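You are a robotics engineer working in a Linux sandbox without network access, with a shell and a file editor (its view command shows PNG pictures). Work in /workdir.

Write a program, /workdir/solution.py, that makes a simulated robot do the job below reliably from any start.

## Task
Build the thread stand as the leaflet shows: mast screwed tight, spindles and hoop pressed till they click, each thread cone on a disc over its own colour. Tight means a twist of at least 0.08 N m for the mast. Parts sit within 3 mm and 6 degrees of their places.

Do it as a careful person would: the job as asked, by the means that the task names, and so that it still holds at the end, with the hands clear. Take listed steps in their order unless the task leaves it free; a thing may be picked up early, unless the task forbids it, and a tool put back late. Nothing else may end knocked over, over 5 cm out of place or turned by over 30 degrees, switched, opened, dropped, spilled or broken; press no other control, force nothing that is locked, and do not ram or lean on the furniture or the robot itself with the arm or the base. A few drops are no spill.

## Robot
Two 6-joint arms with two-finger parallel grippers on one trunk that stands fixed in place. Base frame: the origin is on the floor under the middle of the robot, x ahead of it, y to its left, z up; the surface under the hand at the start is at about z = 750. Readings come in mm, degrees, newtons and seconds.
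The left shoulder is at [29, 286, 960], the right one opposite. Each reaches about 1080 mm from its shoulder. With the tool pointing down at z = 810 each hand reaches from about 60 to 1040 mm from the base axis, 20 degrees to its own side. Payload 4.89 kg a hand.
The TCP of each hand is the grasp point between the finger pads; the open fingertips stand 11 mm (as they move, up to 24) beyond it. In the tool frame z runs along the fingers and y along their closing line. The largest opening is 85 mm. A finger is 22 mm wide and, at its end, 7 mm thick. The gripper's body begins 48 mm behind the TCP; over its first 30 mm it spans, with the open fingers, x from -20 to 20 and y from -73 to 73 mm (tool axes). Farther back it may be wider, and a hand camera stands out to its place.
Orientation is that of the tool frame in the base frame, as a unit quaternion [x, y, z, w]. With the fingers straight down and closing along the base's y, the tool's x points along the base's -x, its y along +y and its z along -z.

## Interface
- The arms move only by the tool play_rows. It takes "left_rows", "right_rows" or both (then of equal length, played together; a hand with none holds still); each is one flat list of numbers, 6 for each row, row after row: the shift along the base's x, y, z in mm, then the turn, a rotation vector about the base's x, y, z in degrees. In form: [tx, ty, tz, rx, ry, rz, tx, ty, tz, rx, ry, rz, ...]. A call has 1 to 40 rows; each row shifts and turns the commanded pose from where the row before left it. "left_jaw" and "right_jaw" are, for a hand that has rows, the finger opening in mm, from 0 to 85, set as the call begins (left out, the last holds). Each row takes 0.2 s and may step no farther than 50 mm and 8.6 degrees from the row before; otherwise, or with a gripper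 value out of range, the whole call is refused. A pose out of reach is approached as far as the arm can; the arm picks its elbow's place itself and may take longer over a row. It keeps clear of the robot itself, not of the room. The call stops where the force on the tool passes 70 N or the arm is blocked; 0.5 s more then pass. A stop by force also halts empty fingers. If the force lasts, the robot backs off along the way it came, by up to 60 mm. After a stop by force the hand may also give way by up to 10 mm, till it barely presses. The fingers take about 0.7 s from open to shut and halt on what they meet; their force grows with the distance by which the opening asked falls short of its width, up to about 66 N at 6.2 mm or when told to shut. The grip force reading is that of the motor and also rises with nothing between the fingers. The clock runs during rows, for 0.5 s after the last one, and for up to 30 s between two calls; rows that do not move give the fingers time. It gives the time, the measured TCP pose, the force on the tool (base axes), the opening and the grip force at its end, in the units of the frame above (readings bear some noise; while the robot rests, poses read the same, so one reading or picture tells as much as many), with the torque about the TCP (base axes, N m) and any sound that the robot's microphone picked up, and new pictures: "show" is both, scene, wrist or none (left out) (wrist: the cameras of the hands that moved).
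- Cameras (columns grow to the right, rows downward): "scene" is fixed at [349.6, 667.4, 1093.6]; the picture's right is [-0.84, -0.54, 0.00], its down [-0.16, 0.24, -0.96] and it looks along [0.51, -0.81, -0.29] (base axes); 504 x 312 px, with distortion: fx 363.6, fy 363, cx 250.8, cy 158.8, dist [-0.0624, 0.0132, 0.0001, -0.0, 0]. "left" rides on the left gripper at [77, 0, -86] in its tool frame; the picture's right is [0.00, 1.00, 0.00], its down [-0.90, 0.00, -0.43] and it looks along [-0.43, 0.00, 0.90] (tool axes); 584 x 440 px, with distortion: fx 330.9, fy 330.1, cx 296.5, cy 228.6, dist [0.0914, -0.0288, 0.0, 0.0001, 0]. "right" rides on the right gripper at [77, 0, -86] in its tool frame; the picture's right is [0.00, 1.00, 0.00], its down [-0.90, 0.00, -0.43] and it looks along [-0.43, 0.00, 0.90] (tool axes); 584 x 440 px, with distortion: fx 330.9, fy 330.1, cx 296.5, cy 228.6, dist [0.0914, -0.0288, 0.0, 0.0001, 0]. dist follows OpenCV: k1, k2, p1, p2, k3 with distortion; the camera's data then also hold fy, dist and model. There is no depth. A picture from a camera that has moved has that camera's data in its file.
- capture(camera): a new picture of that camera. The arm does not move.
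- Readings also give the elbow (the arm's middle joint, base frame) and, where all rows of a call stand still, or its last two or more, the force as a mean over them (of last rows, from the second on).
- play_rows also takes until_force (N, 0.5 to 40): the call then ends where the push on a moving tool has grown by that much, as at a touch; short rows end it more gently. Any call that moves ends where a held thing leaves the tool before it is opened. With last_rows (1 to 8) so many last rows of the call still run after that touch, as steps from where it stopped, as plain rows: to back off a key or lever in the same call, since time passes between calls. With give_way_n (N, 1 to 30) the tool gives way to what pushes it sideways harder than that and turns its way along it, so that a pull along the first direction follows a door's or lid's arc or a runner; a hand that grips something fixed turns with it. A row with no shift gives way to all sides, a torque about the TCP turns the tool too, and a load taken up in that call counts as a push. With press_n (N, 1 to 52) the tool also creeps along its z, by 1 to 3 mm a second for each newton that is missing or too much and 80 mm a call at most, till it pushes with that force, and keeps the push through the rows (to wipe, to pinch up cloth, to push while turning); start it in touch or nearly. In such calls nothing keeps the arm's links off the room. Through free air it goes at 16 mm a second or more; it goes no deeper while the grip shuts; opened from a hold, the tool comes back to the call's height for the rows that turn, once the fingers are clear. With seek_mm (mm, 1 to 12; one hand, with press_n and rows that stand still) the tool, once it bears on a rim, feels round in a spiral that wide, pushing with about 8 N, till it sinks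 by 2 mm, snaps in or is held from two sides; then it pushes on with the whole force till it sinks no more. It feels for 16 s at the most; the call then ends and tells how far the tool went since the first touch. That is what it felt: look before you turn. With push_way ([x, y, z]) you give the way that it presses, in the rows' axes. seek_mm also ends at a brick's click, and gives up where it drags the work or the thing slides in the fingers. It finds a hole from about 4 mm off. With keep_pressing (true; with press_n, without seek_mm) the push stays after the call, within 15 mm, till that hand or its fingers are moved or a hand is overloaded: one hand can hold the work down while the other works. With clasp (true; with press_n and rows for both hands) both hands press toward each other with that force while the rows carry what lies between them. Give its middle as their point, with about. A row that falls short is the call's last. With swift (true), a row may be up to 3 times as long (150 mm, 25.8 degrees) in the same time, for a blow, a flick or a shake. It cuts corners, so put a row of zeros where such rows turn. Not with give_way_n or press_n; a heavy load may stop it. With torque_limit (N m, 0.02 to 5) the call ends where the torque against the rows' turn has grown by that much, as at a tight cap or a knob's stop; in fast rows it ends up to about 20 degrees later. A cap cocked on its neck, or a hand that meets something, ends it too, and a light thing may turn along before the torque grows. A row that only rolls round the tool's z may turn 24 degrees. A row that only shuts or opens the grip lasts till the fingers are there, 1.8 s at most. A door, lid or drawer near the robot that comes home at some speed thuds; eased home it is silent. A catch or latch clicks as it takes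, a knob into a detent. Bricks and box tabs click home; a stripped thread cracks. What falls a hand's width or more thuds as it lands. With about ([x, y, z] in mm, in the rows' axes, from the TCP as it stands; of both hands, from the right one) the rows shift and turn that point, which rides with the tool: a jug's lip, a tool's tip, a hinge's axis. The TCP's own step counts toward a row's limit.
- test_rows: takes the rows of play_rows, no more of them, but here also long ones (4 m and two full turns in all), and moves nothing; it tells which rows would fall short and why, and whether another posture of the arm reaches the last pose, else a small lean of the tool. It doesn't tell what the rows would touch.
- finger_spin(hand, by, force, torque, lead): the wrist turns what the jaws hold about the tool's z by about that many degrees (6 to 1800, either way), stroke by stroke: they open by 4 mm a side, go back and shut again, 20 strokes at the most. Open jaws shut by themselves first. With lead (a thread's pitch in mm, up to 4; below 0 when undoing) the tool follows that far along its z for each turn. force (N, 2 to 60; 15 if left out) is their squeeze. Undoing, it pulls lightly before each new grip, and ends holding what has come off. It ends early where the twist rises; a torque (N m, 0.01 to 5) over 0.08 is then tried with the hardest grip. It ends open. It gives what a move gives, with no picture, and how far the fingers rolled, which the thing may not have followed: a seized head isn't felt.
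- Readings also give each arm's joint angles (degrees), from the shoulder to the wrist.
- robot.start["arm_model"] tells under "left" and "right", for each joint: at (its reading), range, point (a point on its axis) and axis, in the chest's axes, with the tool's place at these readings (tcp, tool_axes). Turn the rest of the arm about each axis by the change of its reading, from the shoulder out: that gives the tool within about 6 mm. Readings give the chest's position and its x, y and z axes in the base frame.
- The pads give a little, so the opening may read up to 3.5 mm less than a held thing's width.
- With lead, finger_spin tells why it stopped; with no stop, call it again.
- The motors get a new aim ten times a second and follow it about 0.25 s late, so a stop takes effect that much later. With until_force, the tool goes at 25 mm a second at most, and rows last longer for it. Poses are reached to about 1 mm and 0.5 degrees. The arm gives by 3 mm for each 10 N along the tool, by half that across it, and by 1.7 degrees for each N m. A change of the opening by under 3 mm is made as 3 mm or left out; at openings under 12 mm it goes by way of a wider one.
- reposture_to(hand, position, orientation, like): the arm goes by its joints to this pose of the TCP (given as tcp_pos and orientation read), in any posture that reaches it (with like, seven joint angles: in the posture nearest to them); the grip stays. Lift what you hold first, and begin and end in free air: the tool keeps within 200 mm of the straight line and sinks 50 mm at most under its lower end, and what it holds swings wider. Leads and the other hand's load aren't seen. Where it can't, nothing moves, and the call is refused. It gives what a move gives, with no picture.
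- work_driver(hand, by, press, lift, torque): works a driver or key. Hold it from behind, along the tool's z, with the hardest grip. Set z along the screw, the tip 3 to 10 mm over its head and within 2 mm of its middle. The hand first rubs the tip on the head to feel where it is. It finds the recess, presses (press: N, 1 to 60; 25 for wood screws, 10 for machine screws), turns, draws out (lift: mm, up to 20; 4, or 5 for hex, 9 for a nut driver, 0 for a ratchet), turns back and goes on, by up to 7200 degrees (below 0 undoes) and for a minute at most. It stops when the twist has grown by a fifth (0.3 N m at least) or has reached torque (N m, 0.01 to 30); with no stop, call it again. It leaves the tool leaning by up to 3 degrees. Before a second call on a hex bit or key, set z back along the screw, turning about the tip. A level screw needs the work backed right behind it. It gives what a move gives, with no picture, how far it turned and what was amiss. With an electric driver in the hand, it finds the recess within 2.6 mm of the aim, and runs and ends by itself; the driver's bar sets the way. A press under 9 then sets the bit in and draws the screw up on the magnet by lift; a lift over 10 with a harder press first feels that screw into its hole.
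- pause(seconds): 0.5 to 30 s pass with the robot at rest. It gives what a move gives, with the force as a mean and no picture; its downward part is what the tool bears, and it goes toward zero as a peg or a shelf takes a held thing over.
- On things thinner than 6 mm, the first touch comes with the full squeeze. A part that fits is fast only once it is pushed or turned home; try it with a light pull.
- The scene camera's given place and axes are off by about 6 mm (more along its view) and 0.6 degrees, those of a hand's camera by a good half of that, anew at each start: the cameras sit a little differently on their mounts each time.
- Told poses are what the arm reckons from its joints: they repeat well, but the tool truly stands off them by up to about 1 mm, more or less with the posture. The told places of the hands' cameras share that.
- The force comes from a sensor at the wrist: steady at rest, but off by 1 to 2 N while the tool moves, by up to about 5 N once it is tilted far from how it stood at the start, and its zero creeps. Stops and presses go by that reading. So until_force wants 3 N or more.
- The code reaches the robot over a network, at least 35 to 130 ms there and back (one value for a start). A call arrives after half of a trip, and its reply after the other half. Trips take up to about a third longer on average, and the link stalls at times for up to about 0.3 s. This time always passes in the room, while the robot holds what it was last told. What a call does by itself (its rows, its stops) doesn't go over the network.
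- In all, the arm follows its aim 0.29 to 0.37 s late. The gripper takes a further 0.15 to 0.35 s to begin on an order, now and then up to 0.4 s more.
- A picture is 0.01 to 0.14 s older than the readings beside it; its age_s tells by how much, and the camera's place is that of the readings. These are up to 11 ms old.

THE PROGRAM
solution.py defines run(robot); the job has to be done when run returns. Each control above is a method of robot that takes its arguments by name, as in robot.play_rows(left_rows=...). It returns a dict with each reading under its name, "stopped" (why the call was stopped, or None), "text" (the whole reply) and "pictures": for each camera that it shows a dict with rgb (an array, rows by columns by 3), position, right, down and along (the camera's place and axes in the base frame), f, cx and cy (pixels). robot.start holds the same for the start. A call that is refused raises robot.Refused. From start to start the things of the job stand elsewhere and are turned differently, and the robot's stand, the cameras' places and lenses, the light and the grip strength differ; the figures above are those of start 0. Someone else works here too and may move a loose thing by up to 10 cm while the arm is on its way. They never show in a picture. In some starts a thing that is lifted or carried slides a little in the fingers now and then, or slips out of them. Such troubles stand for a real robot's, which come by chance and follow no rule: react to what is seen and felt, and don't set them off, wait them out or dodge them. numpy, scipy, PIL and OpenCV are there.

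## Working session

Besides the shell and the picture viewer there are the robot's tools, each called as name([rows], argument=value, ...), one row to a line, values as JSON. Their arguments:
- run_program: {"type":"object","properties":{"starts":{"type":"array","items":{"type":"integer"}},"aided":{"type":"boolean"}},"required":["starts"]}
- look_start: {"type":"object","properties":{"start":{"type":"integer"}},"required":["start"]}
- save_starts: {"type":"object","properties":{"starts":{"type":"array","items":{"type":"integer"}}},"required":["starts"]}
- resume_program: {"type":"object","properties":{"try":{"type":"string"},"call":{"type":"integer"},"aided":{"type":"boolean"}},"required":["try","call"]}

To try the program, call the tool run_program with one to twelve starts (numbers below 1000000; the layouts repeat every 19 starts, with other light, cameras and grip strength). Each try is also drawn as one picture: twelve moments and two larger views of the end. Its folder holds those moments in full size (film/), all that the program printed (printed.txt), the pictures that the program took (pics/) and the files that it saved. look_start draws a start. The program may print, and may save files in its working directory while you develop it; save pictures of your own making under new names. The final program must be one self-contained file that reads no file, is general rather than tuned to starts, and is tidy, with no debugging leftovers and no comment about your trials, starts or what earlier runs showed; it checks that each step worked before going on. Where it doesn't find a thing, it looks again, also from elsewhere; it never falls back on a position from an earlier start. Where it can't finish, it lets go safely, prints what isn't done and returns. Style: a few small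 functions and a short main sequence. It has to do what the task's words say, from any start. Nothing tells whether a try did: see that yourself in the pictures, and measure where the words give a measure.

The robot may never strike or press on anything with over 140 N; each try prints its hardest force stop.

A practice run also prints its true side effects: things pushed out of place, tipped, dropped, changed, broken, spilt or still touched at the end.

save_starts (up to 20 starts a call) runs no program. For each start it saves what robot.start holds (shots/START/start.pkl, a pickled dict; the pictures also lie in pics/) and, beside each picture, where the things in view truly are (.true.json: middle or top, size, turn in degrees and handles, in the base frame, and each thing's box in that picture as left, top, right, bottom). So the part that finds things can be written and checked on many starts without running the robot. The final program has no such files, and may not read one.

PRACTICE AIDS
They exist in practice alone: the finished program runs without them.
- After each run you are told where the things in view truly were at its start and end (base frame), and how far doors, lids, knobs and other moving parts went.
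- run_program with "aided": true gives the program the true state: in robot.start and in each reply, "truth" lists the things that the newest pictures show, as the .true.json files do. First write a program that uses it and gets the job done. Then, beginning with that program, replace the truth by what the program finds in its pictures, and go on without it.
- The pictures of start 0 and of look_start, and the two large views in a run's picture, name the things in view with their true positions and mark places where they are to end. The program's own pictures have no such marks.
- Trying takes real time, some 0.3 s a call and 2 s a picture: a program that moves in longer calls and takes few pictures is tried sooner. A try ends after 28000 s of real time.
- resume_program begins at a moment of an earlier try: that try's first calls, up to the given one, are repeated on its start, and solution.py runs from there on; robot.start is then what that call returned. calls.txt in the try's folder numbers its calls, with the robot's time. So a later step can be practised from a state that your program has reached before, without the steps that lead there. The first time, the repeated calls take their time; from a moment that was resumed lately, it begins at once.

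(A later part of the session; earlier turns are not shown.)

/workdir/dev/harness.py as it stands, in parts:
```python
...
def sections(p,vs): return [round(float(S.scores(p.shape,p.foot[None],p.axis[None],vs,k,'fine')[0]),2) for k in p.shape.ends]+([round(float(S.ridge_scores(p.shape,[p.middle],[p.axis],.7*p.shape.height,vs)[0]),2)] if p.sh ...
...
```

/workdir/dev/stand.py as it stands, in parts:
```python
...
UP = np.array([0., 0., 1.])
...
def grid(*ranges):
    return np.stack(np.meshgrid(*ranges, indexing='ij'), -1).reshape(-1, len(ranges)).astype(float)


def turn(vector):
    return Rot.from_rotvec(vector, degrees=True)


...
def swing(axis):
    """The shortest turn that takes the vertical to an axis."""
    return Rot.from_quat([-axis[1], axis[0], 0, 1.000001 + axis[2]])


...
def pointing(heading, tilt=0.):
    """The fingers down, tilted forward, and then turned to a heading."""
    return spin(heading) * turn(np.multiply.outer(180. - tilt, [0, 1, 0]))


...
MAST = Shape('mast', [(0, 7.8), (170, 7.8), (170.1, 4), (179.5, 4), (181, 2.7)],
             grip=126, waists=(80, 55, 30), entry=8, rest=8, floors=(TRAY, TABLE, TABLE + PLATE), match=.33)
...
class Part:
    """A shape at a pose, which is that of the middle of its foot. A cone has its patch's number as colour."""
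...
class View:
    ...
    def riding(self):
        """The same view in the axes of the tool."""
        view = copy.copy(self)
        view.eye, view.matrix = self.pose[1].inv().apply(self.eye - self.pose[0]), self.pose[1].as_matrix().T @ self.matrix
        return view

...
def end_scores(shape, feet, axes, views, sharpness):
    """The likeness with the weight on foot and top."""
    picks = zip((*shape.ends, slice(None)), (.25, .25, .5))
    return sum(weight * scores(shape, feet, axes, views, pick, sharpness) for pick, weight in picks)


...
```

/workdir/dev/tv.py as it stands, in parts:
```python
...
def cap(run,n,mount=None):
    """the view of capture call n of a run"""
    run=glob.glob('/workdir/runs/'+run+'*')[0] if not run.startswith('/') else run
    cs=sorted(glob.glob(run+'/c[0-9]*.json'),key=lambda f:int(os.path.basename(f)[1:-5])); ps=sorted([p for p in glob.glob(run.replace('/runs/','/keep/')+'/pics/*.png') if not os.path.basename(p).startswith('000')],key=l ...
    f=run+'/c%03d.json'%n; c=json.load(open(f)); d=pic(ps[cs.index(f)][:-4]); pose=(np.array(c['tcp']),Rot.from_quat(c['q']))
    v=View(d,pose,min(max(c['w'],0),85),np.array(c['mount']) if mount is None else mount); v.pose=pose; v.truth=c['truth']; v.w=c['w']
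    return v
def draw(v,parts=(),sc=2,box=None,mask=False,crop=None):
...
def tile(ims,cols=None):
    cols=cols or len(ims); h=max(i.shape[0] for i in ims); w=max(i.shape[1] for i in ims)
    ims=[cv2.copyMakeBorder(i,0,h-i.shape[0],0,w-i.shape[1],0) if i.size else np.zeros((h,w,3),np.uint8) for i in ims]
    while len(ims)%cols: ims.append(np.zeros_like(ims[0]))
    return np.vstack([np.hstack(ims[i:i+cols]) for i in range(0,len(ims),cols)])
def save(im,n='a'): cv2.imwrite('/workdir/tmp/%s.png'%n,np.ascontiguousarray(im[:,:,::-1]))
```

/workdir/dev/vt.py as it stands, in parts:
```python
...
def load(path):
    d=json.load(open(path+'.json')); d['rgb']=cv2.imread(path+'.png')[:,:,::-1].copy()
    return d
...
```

```bash
cd /workdir; cat > tmp/t.py <<'E'
from tv import *
from harness import sections
o=[]
for run,N in (('022_start107',(77,79,81)),('022_start99',(86,88,90))):
    V=[cap(run,k).riding() for k in N]; load=Part(MAST,[0,0,138.4],pointing(0).inv())
    best=[]
    for sl in range(0,64,1):
        W=grid(np.arange(-8,8.1,.5),[-1,0,1]); t=turn(np.outer(W[:,0],[0,1,0])); feet=10*UP+t.apply([0,0,128.4+sl])+np.outer(W[:,1],[0,1,0]); ax=t.apply(load.axis)
        s=end_scores(MAST,feet,ax,V,'fine'); c=end_scores(MAST,feet,ax,V,'coarse'); k=np.argmax(s); best.append((round(float(s[k]),2),sl,W[k].tolist(),round(float(c.max()),2),Part(MAST,feet[k],swing(ax[k]))))
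    print([b[:4] for b in best[::4]]); best.sort(key=lambda b:-b[0]); print([b[:4] for b in best[:4]],sections(best[0][4],V))
    o+=[draw(v,[best[0][4]] if i==1 else [],1.5,crop=(180,120,420,440)) for i,v in enumerate(V)]
save(tile(o,3))
E
dev/py tmp/t.py
```

```text
[(0.16, 0, [2.0, 1.0], 0.13), (0.18, 4, [4.0, 1.0], 0.14), (0.13, 8, [-4.0, -1.0], 0.1), (0.16, 12, [2.0, 1.0], 0.11), (0.17, 16, [-5.0, -1.0], 0.14), (0.13, 20, [-2.0, 0.0], 0.11), (0.15, 24, [-5.5, -1.0], 0.12), (0.12, 28, [2.0, 1.0], 0.08), (0.08, 32, [2.0, 1.0], 0.06), (0.14, 36, [-1.0, 1.0], 0.1), (0.12, 40, [0.5, 1.0], 0.09), (0.32, 44, [-8.0, 0.0], 0.24), (0.21, 48, [-3.0, 0.0], 0.17), (0.16, 52, [2.5, 1.0], 0.11), (0.15, 56, [-1.0, 0.0], 0.12), (0.14, 60, [2.0, 1.0], 0.1)]
[(0.35, 45, [-3.0, 0.0], 0.26), (0.33, 46, [0.0, 0.0], 0.24), (0.32, 44, [-8.0, 0.0], 0.24), (0.25, 43, [-8.0, 0.0], 0.2)] [0.15, 0.39, 0.29]
[(0.16, 0, [6.5, 0.0], 0.15), (0.15, 4, [5.0, 1.0], 0.14), (0.12, 8, [-6.5, 0.0], 0.11), (0.12, 12, [-7.0, 0.0], 0.1), (0.13, 16, [-8.0, 0.0], 0.1), (0.13, 20, [-7.5, 0.0], 0.11), (0.12, 24, [2.5, 0.0], 0.12), (0.13, 28, [3.5, 1.0], 0.12), (0.12, 32, [3.0, 1.0], 0.1), (0.11, 36, [-7.5, 0.0], 0.08), (0.1, 40, [0.5, 0.0], 0.08), (0.14, 44, [-6.5, -1.0], 0.12), (0.29, 48, [1.0, -1.0], 0.22), (0.24, 52, [-8.0, -1.0], 0.2), (0.17, 56, [-7.0, 0.0], 0.14), (0.21, 60, [-7.5, 0.0], 0.15)]
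[(0.29, 48, [1.0, -1.0], 0.22), (0.28, 49, [1.0, -1.0], 0.22), (0.28, 51, [-7.0, -1.0], 0.21), (0.27, 50, [-7.0, -1.0], 0.22)] [0.2, 0.29, 0.31]
```

View /workdir/tmp/a.png

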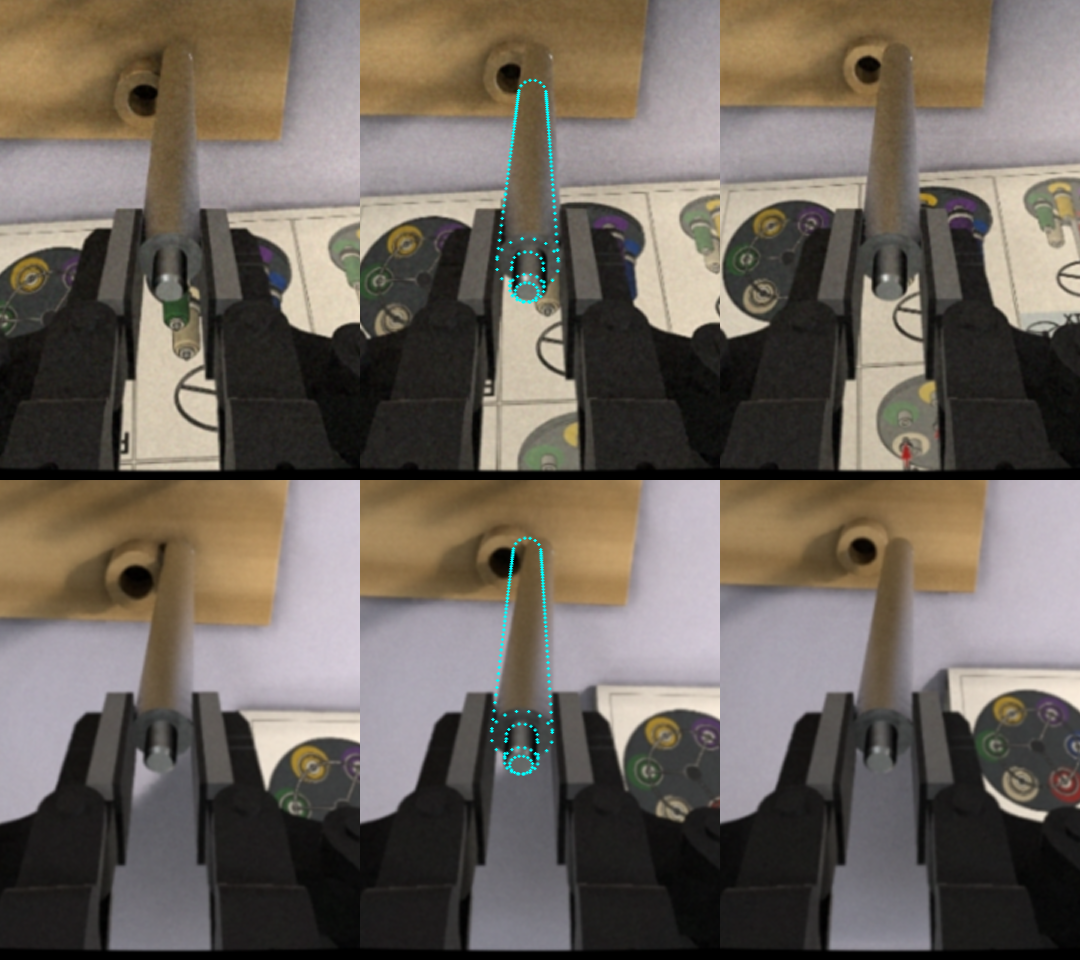

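```bash
cd /workdir; dev/v 022_start99 INJECT 0 0 175 135 | grep -vE "recheck|^plan|find_parts" | sed -n '12,150p' | cut -c1-140
```

```text
hover rest [700.2 60.4 923.7] 
 #93 t221 r rows=6 [701.3 63.1 932.9] h2 l1 F [-1.4 5.2 34.6] w 16.1 43.3 
 #94 t224 r uf=5 rows=8 [701.1 61.4 920.0] h1 l1 F [-0.4 -0.9 0.4] w 15.6 42.6 ["row 8: touch; the commanded pose now lies on the row's
 #95 t225 r rows=3 [701.5 61.8 919.9] h1 l1 F [-1.9 -1.2 20.4] w 15.6 42.4 
 #96 t226 r rows=3 [701.6 61.8 919.9] h1 l1 F [-2.3 -1.4 25.4] w 15.6 42.8 
 #97 t230 r rows=18 [699.0 61.3 917.9] h-119 l1 F [-11.0 -17.3 27.2] w 16.1 43.2 
 #98 t232 r uf=9 rows=7 [699.1 61.5 918.1] h-119 l1 F [-8.3 -15.6 14.5] w 16.1 42.5 
thread_bites False 
lower False 
 #99 t237 r rows=21 [703.4 63.8 922.9] h1 l1 F [-0.5 -0.4 -1.4] w 16.1 43.0 
 #100 t239 r uf=5 rows=5 [703.0 62.2 918.7] h1 l1 F [2.6 -0.1 -2.5] w 15.6 42.6 ["row 4: touch; the commanded pose now lies on the row'
 #101 t240 r rows=3 [703.2 62.4 918.6] h1 l1 F [-4.1 -7.2 9.2] w 15.6 43.5 
 #102 t241 r rows=3 [703.3 62.5 918.6] h1 l1 F [-8.2 -11.1 13.1] w 15.6 42.8 
 #103 t246 r rows=18 [701.4 61.3 918.3] h-119 l1 F [-15.5 -15.2 15.1] w 15.6 43.1 
 #104 t248 r uf=9 rows=7 [702.2 62.2 919.0] h-119 l2 F [-11.4 -11.0 2.7] w 15.6 43.0 
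thread_bites False 
lower False 
 #105 t252 r rows=21 [703.6 65.8 920.3] h1 l0 F [-0.5 -0.5 -24.0] w 15.6 42.9 
 #106 t254 r uf=5 rows=4 [700.9 61.5 920.1] h1 l1 F [2.1 0.3 -18.2] w 15.6 42.8 
 #107 t255 r rows=3 [702.9 62.3 918.7] h1 l0 F [1.6 -1.6 -3.4] w 15.6 42.3 
 #108 t256 r rows=3 [703.2 62.6 918.6] h1 l0 F [-4.8 -8.2 2.4] w 15.6 42.8 
 #109 t258 r rows=3 [703.3 62.5 918.7] h1 l0 F [-7.8 -7.9 2.5] w 15.6 42.9 
lower False 
 #110 t260 r rows=6 [700.2 62.5 919.0] h1 l1 F [-0.6 -0.4 -23.8] w 15.6 41.8 
 #111 t261 r uf=5 rows=3 [699.3 60.6 918.6] h1 l0 F [-1.9 -1.4 -20.9] w 15.6 42.2 
 #112 t262 r rows=3 [699.3 60.7 918.6] h1 l0 F [-7.1 -5.3 -6.2] w 15.6 42.8 
 #113 t264 r rows=3 [699.3 60.7 918.6] h1 l0 F [-8.1 -6.1 -0.4] w 15.6 42.2 
lower False 
 #114 t265 r rows=6 [701.3 61.0 918.9] h1 l0 F [-1.6 -0.8 -22.5] w 15.6 42.5 
 #115 t267 r uf=5 rows=3 [700.2 59.4 919.1] h1 l1 F [0.5 2.2 -19.3] w 15.6 42.9 
 #116 t268 r rows=3 [700.6 59.8 918.6] h1 l0 F [-0.9 0.3 -0.3] w 15.6 42.7 
 #117 t269 r rows=3 [700.8 60.2 918.7] h1 l0 F [-5.5 -2.1 2.5] w 15.6 42.5 
lower False 
 #118 t271 r rows=3 [701.5 60.6 941.2] h1 l0 F [-1.6 -0.7 -23.4] w 15.6 42.9 
 #119 t274 r rows=13 [836.0 -150.6 948.4] h-1 l0 F [-0.7 -0.5 -1.4] w 15.6 42.4 
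#120  #121 t276 r rows=6 [834.9 -152.2 977.5] h-1 l0 F [-1.2 -0.3 -1.4] w 15.6 43.1 
#122  #123 t278 r rows=6 [836.8 -150.7 1007.3] h-0 l0 F [-0.7 -0.9 -1.6] w 15.6 42.5 
#124 fit_load n3 gain 0.14 d[0.5 -1.0 -4.0] sw0.2 [0.85, 0.42, 0.64] mast[834.4 -151.6 873.6] l1 h0 (2.3s)
 #125 t284 r rows=14 [699.7 60.1 939.3] h1 l1 F [-0.4 -1.1 -1.5] w 15.6 42.7 
#126 is_seen False base[698.7 60.9 750.0] l0 h-9 err[-68.3 101.9 -12.0] m-0.01 [0.0, -0.01]
check_base False base[700.0 60.4 750.0] l0 h-8 err[-67.0 101.4 -12.0] m-0.03 
 #127 t287 r rows=12 [574.4 60.8 1055.8] h0 l3 F [-0.3 -0.7 -1.9] w 15.6 42.9 
#128 check_base True base[773.0 -41.8 750.0] l0 h-8 err[6.0 -0.8 -12.0] m0.35 
PRINT Trouble: the base has moved.
 #129 t292 r rows=18 [836.8 -151.0 947.9] h-1 l0 F [-0.4 -0.5 -1.0] w 15.6 42.6 
#130  #131 t294 r rows=6 [835.2 -151.0 977.2] h-0 l0 F [-0.9 -0.6 -1.6] w 15.6 43.3 
#132  #133 t296 r rows=6 [836.9 -150.9 1007.2] h-1 l0 F [-0.7 -0.7 -1.5] w 15.6 42.9 
#134 fit_load n3 gain 0.00 d[0.6 -0.0 1.5] sw0.3 [0.93, 0.46, 0.62] mast[834.0 -151.2 872.0] l1 h-0 (2.3s)
 #135 t301 r rows=10 [772.8 -40.7 940.9] h1 l1 F [-1.1 -0.3 -0.8] w 15.6 42.7 
#136 check_base True base[769.4 -42.3 750.0] l0 h-9 err[2.4 -1.3 -12.0] m0.49 
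hover rest [769.4 -41.4 921.2] 
 #137 t303 r rows=6 [769.2 -41.3 932.5] h0 l1 F [-1.8 -1.2 8.4] w 15.6 42.8 
 #138 t304 r uf=5 rows=8 [769.4 -41.1 932.5] h0 l1 F [-1.3 -0.8 0.4] w 15.6 42.5 ["row 3: touch; the commanded pose now lies on the row
lower False 
 #139 t306 r rows=6 [771.2 -42.2 932.7] h0 l1 F [-2.6 -0.3 10.5] w 15.6 42.9 
 #140 t307 r uf=5 rows=8 [771.5 -42.7 932.6] h0 l1 F [-1.3 0.1 0.8] w 15.6 42.7 ["row 3: touch; the commanded pose now lies on the row'
lower False 
 #141 t309 r rows=6 [770.1 -40.2 931.9] h-0 l1 F [-1.3 -1.4 10.0] w 15.6 43.0 
 #142 t310 r uf=5 rows=8 [770.3 -40.2 931.9] h-0 l1 F [-1.2 -1.0 0.7] w 15.6 42.5 ["row 3: touch; the commanded pose now lies on the ro
lower False 
 #143 t312 r rows=6 [768.6 -38.5 932.1] h0 l2 F [0.9 -0.8 8.5] w 15.6 42.6 
 #144 t313 r uf=5 rows=8 [769.1 -38.5 932.4] h0 l1 F [-0.5 -0.8 0.4] w 15.6 42.9 ["row 3: touch; the commanded pose now lies on the row
lower False 
 #145 t315 r rows=6 [766.5 -40.3 932.1] h0 l1 F [0.4 2.3 8.8] w 15.6 42.6 
 #146 t316 r uf=5 rows=8 [766.2 -39.9 932.2] h0 l1 F [1.0 1.7 0.4] w 15.6 43.1 ["row 3: touch; the commanded pose now lies on the row's
lower False 
 #147 t318 r rows=6 [767.7 -42.0 932.1] h0 l1 F [-1.7 5.8 9.0] w 15.6 43.1 
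 #148 t319 r uf=5 rows=8 [767.2 -41.4 932.3] h0 l1 F [0.0 3.1 0.6] w 15.6 42.5 ["row 3: touch; the commanded pose now lies on the row's
lower False 
 #149 t322 r rows=6 [769.4 -41.7 932.0] h0 l1 F [-3.7 8.5 10.0] w 16.1 43.0 
 #150 t323 r uf=5 rows=8 [769.4 -41.2 932.1] h0 l1 F [-0.1 1.4 0.3] w 15.6 42.5 ["row 3: touch; the commanded pose now lies on the row'
lower False 
 #151 t324 r rows=3 [770.5 -42.3 940.7] h0 l0 F [-1.3 -0.3 -1.8] w 15.6 42.6 
PRINT Trouble: the mast does not go on.
 #152 t326 r rows=9 [835.1 -151.6 947.2] h-1 l0 F [-0.5 -0.3 -1.2] w 15.6 42.4 
 #153 t330 r uf=5 rows=14 [836.8 -151.4 895.9] h-1 l0 F [-0.9 -0.8 -1.4] w 15.6 42.8 
 #154 t332 r rows=6 jaw=31.6 [836.8 -151.4 895.9] h-1 l0 F [-1.0 -0.9 -0.3] w 31.6 0.1 
 #155 t334 r rows=6 [837.3 -151.6 966.1] h-1 l0 F [-1.1 -0.7 -0.5] w 31.6 0.1 
 #156 t338 r rows=14 jaw=85.0 [642.8 -42.5 1056.0] h0 l2 F [-0.6 -0.9 0.0] w 85.2 0.0 
#157 check_base True base[771.8 -42.5 750.0] l0 h-9 err[4.8 -0.5 -12.0] m0.66 
 #158 t341 r rows=13 jaw=85.0 [780.9 -64.8 1020.6] h-45 l10 F [-1.2 -0.5 -0.4] w 85.2 0.1 
#159  #160 t345 r rows=14 jaw=85.0 [807.5 -153.7 1065.4] h0 l8 F [-1.7 -0.7 -0.6] w 85.2 0.0 
#161  #162 t348 r rows=14 jaw=85.0 [781.5 -237.7 1020.6] h45 l10 F [-0.3 -0.9 -0.9] w 85.2 0.0 
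 mast[833.3 -151.5 758.0] l0 h-0 m0.52[0.16, 0.4, 0.2] (2.3s)
 #164 t355 r rows=15 jaw=40.0 [771.6 -42.5 861.5] h60 l0 F [-1.4 -0.8 0.5] w 40.0 0.0 
#165 check_base True base[770.8 -41.4 750.0] l0 h-8 err[3.8 0.6 -12.0] m0.35 
 #166 t358 r uf=5 rows=18 [771.4 -42.7 801.6] h60 l0 F [-2.1 -0.6 0.8] w 40.0 0.1 ["row 16: touch; the commanded pose now lies on the r
 #167 t361 r rows=6 jaw=56.0 [771.4 -42.7 801.6] h60 l0 F [-2.0 -0.6 -0.2] w 55.9 0.0 
 #168 t363 r rows=6 [771.4 -42.6 872.0] h60 l0 F [-0.8 -0.5 -0.8] w 55.9 0.1 
 #169 t367 r rows=18 jaw=85.0 [645.8 -41.9 1055.2] h0 l3 F [-1.2 -0.9 -0.6] w 84.8 0.0 
#170 check_base True base[772.3 -42.4 750.0] l0 h-9 err[5.3 -0.4 -12.0] m0.66 
 #171 t372 r rows=18 jaw=40.0 [772.0 -42.9 860.6] h60 l0 F [-1.2 -0.8 -1.1] w 40.4 0.0 
#172 check_base True base[771.7 -41.6 750.0] l0 h-8 err[4.7 0.4 -12.0] m0.34 
 #173 t376 r uf=5 rows=18 [772.2 -42.7 801.5] h60 l0 F [-1.0 -0.8 0.2] w 40.4 0.3 ["row 16: touch; the commanded pose now lies on the r
 #174 t378 r rows=6 jaw=56.4 [772.1 -42.7 801.5] h60 l0 F [-1.1 -0.7 -0.5] w 56.4 0.0 
 #175 t380 r rows=6 [771.5 -42.8 871.1] h60 l0 F [-0.9 -0.8 -0.4] w 56.4 0.2 
 #176 t384 r rows=18 jaw=85.0 [646.5 -41.7 1056.3] h0 l3 F [-0.5 -0.5 -0.7] w 85.2 0.1 
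#177 check_base True base[772.3 -42.5 750.0] l0 h-9 err[5.3 -0.5 -12.0] m0.67 
 #178 t389 r rows=18 jaw=40.0 [771.6 -42.9 860.9] h60 l0 F [-1.3 -0.8 -0.2] w 40.0 0.1 
#179 check_base True base[771.7 -41.4 750.0] l0 h-8 err[4.7 0.6 -12.0] m0.34 
 #180 t393 r uf=5 rows=18 [771.4 -42.6 801.5] h60 l0 F [-1.7 -0.6 0.7] w 40.0 0.0 ["row 16: touch; the commanded pose now lies on the r
 #181 t395 r rows=6 jaw=56.0 [771.3 -42.6 801.5] h60 l0 F [-1.5 -0.4 -0.3] w 55.9 0.2 
 #182 t397 r rows=6 [771.1 -42.6 871.6] h60 l0 F [-1.5 -0.3 -0.8] w 55.9 0.1 
 #183 t401 r rows=18 jaw=85.0 [645.6 -41.9 1055.8] h0 l3 F [-0.7 -1.4 -0.3] w 84.8 0.0 
#184 check_base True base[772.3 -42.7 750.0] l0 h-9 err[5.3 -0.7 -12.0] m0.66 
 #185 t405 r rows=14 jaw=31.6 [833.5 -152.4 966.9] h7 l0 F [-1.4 -0.1 -0.8] w 31.6 0.1 
 #187 t410 r uf=5 rows=20 [833.6 -151.1 896.5] h7 l0 F [-1.0 -0.3 -0.2] w 31.6 0.0 
 #189 t413 r rows=6 jaw=0.0 [833.6 -151.1 896.6] h7 l0 F [-0.8 -0.1 -0.3] w 16.1 46.1 
 #190 t414 r rows=5 [833.2 -151.2 940.1] h7 l0 F [-1.3 -0.7 -1.7] w 16.1 45.6 
#191 fit_load n1 gain 0.00 d[0.0 -1.0 0.0] sw0.0 [0.53, 0.46, 0.63] mast[833.1 -152.2 801.6] l0 h-0 (0.8s)
 #192 t418 r rows=9 [772.5 -42.8 945.1] h-2 l0 F [-1.3 -1.1 -1.1] w 16.1 46.1 
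#193 fit_load n1 gain -0.02 d[12.0 -1.0 2.4] sw5.3 [0.74, 0.36, 0.25] mast[759.6 -43.1 804.2] l5 h-9 (0.8s)
check_base True base[769.1 -43.1 750.0] l0 h-10 err[2.1 -1.1 -12.0] m0.49 
hover rest [769.4 -43.1 924.5] (0.9s)
 #194 t421 r rows=6 [769.9 -43.1 936.7] h-3 l0 F [-0.5 -1.2 9.9] w 16.1 45.6 
 #195 t422 r uf=5 rows=9 [770.0 -43.4 936.6] h-3 l0 F [-1.3 -1.1 0.2] w 16.1 46.2 ["row 3: touch; the commanded pose now lies on the ro
lower False 
 #196 t424 r rows=6 [771.1 -42.5 936.8] h-3 l0 F [-1.2 0.3 10.7] w 16.1 46.2 
 #197 t425 r uf=5 rows=9 [771.0 -42.5 936.8] h-3 l0 F [-1.5 -0.1 0.1] w 16.1 45.9 ["row 3: touch; the commanded pose now lies on the ro
lower False 
 #198 t427 r rows=6 [769.5 -41.7 936.8] h-3 l0 F [-1.5 -1.0 10.7] w 16.1 45.9 
 #199 t428 r uf=5 rows=9 [769.3 -41.3 936.7] h-3 l1 F [-1.1 -0.7 0.5] w 16.1 46.2 ["row 3: touch; the commanded pose now lies on the ro
lower False 
 #200 t430 r rows=6 [767.8 -42.6 936.4] h-3 l1 F [-0.6 -0.5 9.5] w 16.1 45.4 
 #201 t431 r uf=5 rows=8 [767.7 -42.3 936.5] h-3 l0 F [-1.3 -0.8 0.9] w 16.1 46.1 ["row 3: touch; the commanded pose now lies on the ro
lower False 
 #202 t433 r rows=6 [768.8 -44.5 936.1] h-3 l1 F [-1.9 -0.7 3.0] w 16.1 46.0 
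 #203 t434 r uf=5 rows=8 [768.9 -44.6 935.7] h-3 l0 F [-1.4 0.0 1.2] w 16.1 45.8 ["row 3: touch; the commanded pose now lies on the row
lower False 
 #204 t435 r rows=3 [769.6 -44.5 943.4] h-3 l1 F [-1.5 -0.8 -0.9] w 16.1 46.1 
 #205 t438 r rows=9 [833.7 -150.7 947.0] h7 l0 F [-0.9 -0.3 -0.7] w 16.1 45.6 
#206  #207 t440 r rows=6 [833.7 -151.0 976.4] h7 l0 F [-1.9 -0.5 -1.1] w 16.1 46.1 
#208 
```

```bash
cd /workdir; f(){ grep -E "INJECT|PRINT|settle_rod|^plan|lying_rods|fit_load n3|^     spindle|^lower" runs/022_start$1/log.txt | sed 's/ l0 h-\?0//; s/spindle\[/[/g; s/Trouble: //' | awk "/INJECT spindle/{f=1} f" | cut -c1-${3:-165} | uniq | head -$2; }; f 110 60
```

```text
INJECT spindle 14 21
PRINT the spindle slipped out of the fingers.
PRINT the spindle is not on its seat.
lying_rods [634.3  19.9 781.3] l95 h0 err[-2.5 -5.6  5.9] | [737.6 -97.5 750.4] l70 h0 err[  35.3 -163.0   -3.2] | [670.5 230.8 759.9] l90 h0 err[-50.5 149.8 -57.1] 
settle_rod [671.9 120.4 773.2] l93 h0 err[ 1.0 -0.9 -0.5] m0.46[0.13, -0.0, 0.64] axis[-0.31, -0.95, -0.05] (4.8s)
plan [671.9 120.4 773.2] l93 h0 err[ 1.0 -0.9 -0.5] -> None 
plan [ 871.2 -199.6  762.0] err[ 114.2 -276.6   -4.0] -> right held [ 0.0  0.0 88.5] t0 
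lower True 
plan [671.9 120.4 773.2] l93 h0 err[ 1.0 -0.9 -0.5] -> None 
plan [ 871.2 -149.7  762.0] err[ 114.2 -226.7   -4.0] -> right held [-0.0  0.0 88.5] t0 
INJECT spindle 10 20
PRINT the spindle slipped out of the fingers.
     [ 879.9 -105.0  762.0] err[ 122.9 -182.0   -4.0] m0.35[0.35, 0.06, 0.39] (1.5s)
lying_rods [691.0  16.7 773.0] l80 h0 err[ -3.0 -24.7  10.8] | [646.3  55.4 789.3] l110 h0 err[ 8.4 27.2  0.9] | [675.4 203.1 753.9] l90 h0 err[  5.4  71.1 -63.1] | 
settle_rod [694.1  13.4 771.4] l81 h-0 err[  0.3 -27.3   7.9] m0.44[0.25, 0.09, 0.52] axis[-0.76, 0.63, 0.15] (4.9s)
plan [694.1  13.4 771.4] l81 h-0 err[  0.3 -27.3   7.9] -> left held [32.1 -0.0 84.4] t25 (0.6s)
fit_load n3 gain 0.21 d[-6.1 -0.0 -1.3] sw-3.8 [0.44, 0.23, 0.35] [689.9  12.6 882.3] l78 h1 err[ -3.8 -28.9 121.6] (1.4s)
lower True 
plan [871.3 -99.5 762.0] err[ 114.3 -176.5   -4.0] -> right held [-0.0  0.0 88.5] t0 
lower True 
plan [ 879.9 -105.0  762.0] err[ 122.9 -182.0   -4.0] -> right held [-0.0  0.0 88.5] t0 
PRINT the spindle is not where it was.
     [757.2  65.8 762.0] err[  0.2 -11.2  -4.0] m0.26[0.33, -0.04, 0.48] (1.2s)
plan [757.2  65.8 762.0] err[  0.2 -11.2  -4.0] -> left held [-10.6   0.0  87.7] t8 
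PRINT the spindle has slid in the fingers.
fit_load n3 gain 0.01 d[-2.2 -0.0 -1.3] sw-1.8 [0.38, 0.18, 0.23] [758.4  73.6 873.0] l2 h0 err[ 0.9 -1.7 -3.0] (1.3s)
lower False 
fit_load n3 gain 0.13 d[ 5.3  2.6 18.2] sw5.0 [0.32, 0.03, 0.06] [757.7  82.7 855.8] l3 h0 err[  2.8  -0.2 -22.3] (1.4s)
lower False 
fit_load n3 gain 0.00 d[ 1.4  1.0 -2.4] sw0.7 [0.29, 0.3, 0.1] [757.5  82.7 857.9] l4 h-0 err[  2.8   0.6 -19.3] (0.9s)
lower False 
PRINT the spindle does not go on.
lying_rods [634.8  15.1 767.0] l80 h0 err[ -2.2 -11.0   4.8] | [754.7 112.3 771.9] l90 h0 err[-5.9  5.2  3.9] | [744.9 205.3 753.9] l90 h0 err[ 45.8  45.6 -14.1] | [
settle_rod [672.3 121.1 772.4] l92 h0 err[ 1.2 -0.3 -0.6] m0.49[0.19, -0.1, 0.59] axis[-0.32, -0.95, -0.04] (4.4s)
plan [672.3 121.1 772.4] l92 h0 err[ 1.2 -0.3 -0.6] -> None 
PRINT there is no spindle to be had.
lying_rods [638.8  21.8 767.5] l85 h0 err[-0.5 -2.9  0.9] | [630.9 -96.4 776.0] l105 h0 err[  25.1 -166.8   -8.2] | [650.8 205.9 754.4] l85 h0 err[-48.4  46.2  -9.1]
settle_rod [672.0 121.0 773.2] l93 h-0 err[ 1.1 -0.4 -0.1] m0.49[0.21, -0.08, 0.6] axis[-0.31, -0.95, -0.05] (4.5s)
plan [672.0 121.0 773.2] l93 h-0 err[ 1.1 -0.4 -0.1] -> None 
PRINT there is no spindle to be had.
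lying_rods [637.0  16.8 766.4] l85 h0 err[-2.3 -7.9 -0.1] | [ 764.7 -151.1  749.4] l65 h0 err[  82.5 -186.7   -0.0] | [651.1  72.5 785.2] l110 h0 err[15.6 43.3 -3.2]
settle_rod [672.4 120.8 773.1] l92 h0 err[ 1.1 -0.5  0.1] m0.48[0.18, -0.06, 0.59] axis[-0.32, -0.95, -0.04] (4.6s)
plan [672.4 120.8 773.1] l92 h0 err[ 1.1 -0.5  0.1] -> None 
PRINT there is no spindle to be had.
lying_rods [637.7  21.6 768.5] l85 h0 err[-1.6 -3.1  1.9] | [740.3 -96.8 749.8] l75 h0 err[  36.3 -164.7   -8.0] | [ 705.8 -233.5  749.6] l75 h0 err[   8.2 -281.9   
settle_rod [672.2 120.9 773.2] l93 h0 err[ 1.1 -0.4 -0.4] m0.50[0.24, -0.09, 0.59] axis[-0.32, -0.95, -0.05] (4.6s)
plan [672.2 120.9 773.2] l93 h0 err[ 1.1 -0.4 -0.4] -> None 
PRINT there is no spindle to be had.
lying_rods [635.6  18.4 777.9] l90 h0 err[-3.7 -6.1  6.9] | [ 770.7 -159.4  748.5] l70 h0 err[  87.5 -193.7   -5.1] | [651.3 205.1 754.4] l85 h0 err[-47.9  45.4  -9.
settle_rod [672.5 120.8 773.0] l92 h-0 err[ 1.1 -0.5  0.1] m0.48[0.18, -0.12, 0.59] axis[-0.32, -0.95, -0.04] (4.8s)
plan [672.5 120.8 773.0] l92 h-0 err[ 1.1 -0.5  0.1] -> None 
PRINT there is no spindle to be had.
lying_rods [638.4  23.0 768.5] l85 h0 err[-0.9 -1.7  1.9] | [633.2 -99.8 764.3] l95 h0 err[  28.8 -167.5  -11.1] | [ 702.3 -230.4  750.4] l70 h0 err[   5.8 -279.4   
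settle_rod [672.5 120.8 773.1] l93 h-0 err[ 1.1 -0.4 -0.5] m0.49[0.21, -0.09, 0.59] axis[-0.32, -0.95, -0.05] (4.7s)
plan [672.5 120.8 773.1] l93 h-0 err[ 1.1 -0.4 -0.5] -> None 
PRINT there is no spindle to be had.
PRINT Not mounted: spindle.
```

```bash
cd /workdir; f(){ grep -E "INJECT|PRINT|settle_rod|^plan|fit_load n3|^     spindle|recheck" runs/022_start$1/log.txt | sed 's/ l0 h-\?0//; s/spindle\[/[/g; s/Trouble: //; s/ h-\?[0-9]* / /; s/ (.*s)//; s/  */ /g' | awk "/INJECT spindle/{f=1} f" | grep -vE "settle_rod.* m0\.[012]" | cut -c1-${3:-130} | uniq | head -$2; }; f 97 48; echo; grep -c settle_rod runs/022_start97/log.txt;  grep lying_rods runs/022_start97/log.txt | head -3 | sed 's/spindle//g; s/ err\[[^]]*\]//g; s/ h0//g'
```

```text
INJECT spindle 16 26
PRINT the spindle slipped out of the fingers.
settle_rod [803.0 -10.3 771.2] l99 err[-2.9 -1.8 6.4] m0.32[0.03, 0.07, 0.07] axis[-0.8, 0.58, -0.15]
 [ 664.2 -300.4 762.0] err[ -0.8 -50.4 0.0] m0.30[0.71, 0.07, 0.23]
plan [ 664.2 -250.3 762.0] err[-0.8 -0.3 0.0] -> right held [-0.0 0.0 88.5] t0 
recheck [ 664.1 -251.0 762.0] err[-0.9 -1.0 0.0] d[-0.1 -0.7] m0.69 
recheck [ 664.1 -250.6 762.0] err[-0.9 -0.6 0.0] d[0.1 0.3] m0.63 
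plan [ 664.2 -300.4 762.0] err[ -71.8 -201.4 -4.0] -> right held [ 0.0 -0.0 88.5] t0 
recheck [ 661.9 -300.3 762.0] err[ -74.1 -201.3 -4.0] d[-2.4 0.1] m0.28 
recheck [ 661.8 -299.6 762.0] err[ -74.2 -200.6 -4.0] d[-0.0 0.8] m0.21 
PRINT the fingers did not get hold of the spindle.
 [ 719.1 -300.6 762.0] err[ -16.9 -201.6 -4.0] m0.50[0.53, 0.33, 0.42]
 [ 718.8 -250.6 762.0] err[ -17.2 -151.6 -4.0] m0.45[0.45, 0.25, 0.44]
 [ 719.1 -350.8 762.0] err[ -16.9 -251.8 -4.0] m0.44[0.51, 0.22, 0.37]
 [ 664.0 -300.1 762.0] err[ -72.0 -201.1 -4.0] m0.33[0.74, 0.12, 0.27]
plan [ 664.0 -300.1 762.0] err[ -72.0 -201.1 -4.0] -> right held [ 0.0 0.0 88.5] t0 
recheck [ 662.2 -300.4 762.0] err[ -73.8 -201.4 -4.0] d[-1.8 -0.3] m0.31 
recheck [ 661.8 -300.5 762.0] err[ -74.2 -201.5 -4.0] d[-0.4 -0.1] m0.21 
PRINT the fingers did not get hold of the spindle.
 [ 719.0 -300.7 762.0] err[ -17.0 -201.7 -4.0] m0.51[0.56, 0.33, 0.43]
 [ 718.9 -250.6 762.0] err[ -17.1 -151.6 -4.0] m0.47[0.5, 0.24, 0.44]
 [ 719.1 -350.8 762.0] err[ -16.9 -251.8 -4.0] m0.46[0.47, 0.26, 0.4]
settle_rod [803.7 1.3 775.3] l103 err[-5.0 3.9 6.8] m0.31[0.14, 0.05, 0.34] axis[-0.86, 0.46, -0.22]
settle_rod [803.7 1.4 775.9] l103 err[-5.0 4.0 7.1] m0.30[0.13, 0.05, 0.36] axis[-0.86, 0.46, -0.23]
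settle_rod [ 584.3 -425.0 760.5] l93 err[-100.8 -325.0 -59.5] m0.33[0.07, -0.31, 0.17] axis[1.0, 0.02, -0.06]
settle_rod [ 583.1 -424.1 759.1] l90 err[-101.9 -325.0 -58.3] m0.31[0.07, -0.57, 0.18] axis[1.0, 0.0, -0.01]
plan [ 718.9 -250.6 762.0] err[ -17.1 -151.6 -4.0] -> right held [ 0.0 0.0 88.5] t0 
recheck [ 719.0 -250.9 762.0] err[ -17.0 -151.9 -4.0] d[ 0.0 -0.3] m0.48 
recheck [ 719.0 -251.1 762.0] err[ -17.0 -152.1 -4.0] d[ 0.1 -0.2] m0.61 
INJECT spindle 13 30
PRINT the spindle slipped out of the fingers.
settle_rod [ 622.8 -157.5 777.9] l104 err[-160.3 -73.0 -51.8] m0.55[0.24, 0.17, 0.61] axis[-0.93, -0.29, -0.25]
 [ 663.4 -300.4 762.0] err[ -72.6 -201.4 -4.0] m0.31[0.72, 0.11, 0.24]
plan [ 622.8 -157.5 777.9] l104 err[-160.3 -73.0 -51.8] -> right held [-34.0 0.0 12.5] t90 side 
recheck [ 621.1 -158.5 777.9] l104 err[-162.0 -74.1 -51.8] d[-1.7 -1.0] m0.61 
recheck [ 621.5 -158.3 777.9] l104 err[-161.7 -73.8 -51.8] d[0.4 0.2] m0.51 
fit_load n3 gain 0.05 d[0.4 0.5 3.0] sw0.3 [0.59, 0.37, 0.4] [ 611.2 -35.2 1088.9] l44 err[-92.9 43.2 308.7]
plan [ 663.4 -300.4 762.0] err[ -72.6 -202.4 -4.0] -> right held [ 0.0 -0.0 88.5] t0 
recheck [ 661.3 -300.7 762.0] err[ -74.7 -202.7 -4.0] d[-2.0 -0.3] m0.32 
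recheck [ 661.1 -300.9 762.0] err[ -74.9 -202.9 -4.0] d[-0.2 -0.2] m0.21 
PRINT the fingers did not get hold of the spindle.
 [ 718.5 -300.8 762.0] err[ -17.5 -202.8 -4.0] m0.54[0.56, 0.35, 0.47]
 [ 718.6 -351.0 762.0] err[ -17.4 -253.0 -4.0] m0.46[0.5, 0.24, 0.44]
 [ 663.5 -301.0 762.0] err[ -72.5 -203.0 -4.0] m0.32[0.71, 0.15, 0.29]
plan [ 663.5 -301.0 762.0] err[ -72.5 -203.0 -4.0] -> right held [ 0.0 0.0 88.5] t0 
recheck [ 661.5 -300.2 762.0] err[ -74.5 -202.2 -4.0] d[-2.0 0.8] m0.23 
recheck [ 661.1 -299.5 762.0] err[ -74.9 -201.5 -4.0] d[-0.4 0.7] m0.24 
PRINT the fingers did not get hold of the spindle.

202
lying_rods [799.1  -7.7 753.9] l90 | [ 896.4 -116.1  753.9] l90 | [ 902.7 -248.6  765.4] l95 | [ 904.4 -196.8  753.9] l90 | [892.2 -62.1 753.9] l90 (2.8s)
lying_rods [801.2  -8.2 753.9] l90 | [ 915.1 -277.0  753.9] l90 | [ 898.7 -130.8  753.9] l90 | [ 905.1 -190.5  753.9] l90 | [895.7 -79.7 753.9] l90 (2.8s)
lying_rods [802.9  -9.3 753.9] l90 | [630.3  47.8 753.9] l90 | [567.3  47.8 753.9] l90 | [ 618.3 -210.2  753.9] l90 | [758.0  -6.4 810.5] l115 (2.6s)
```

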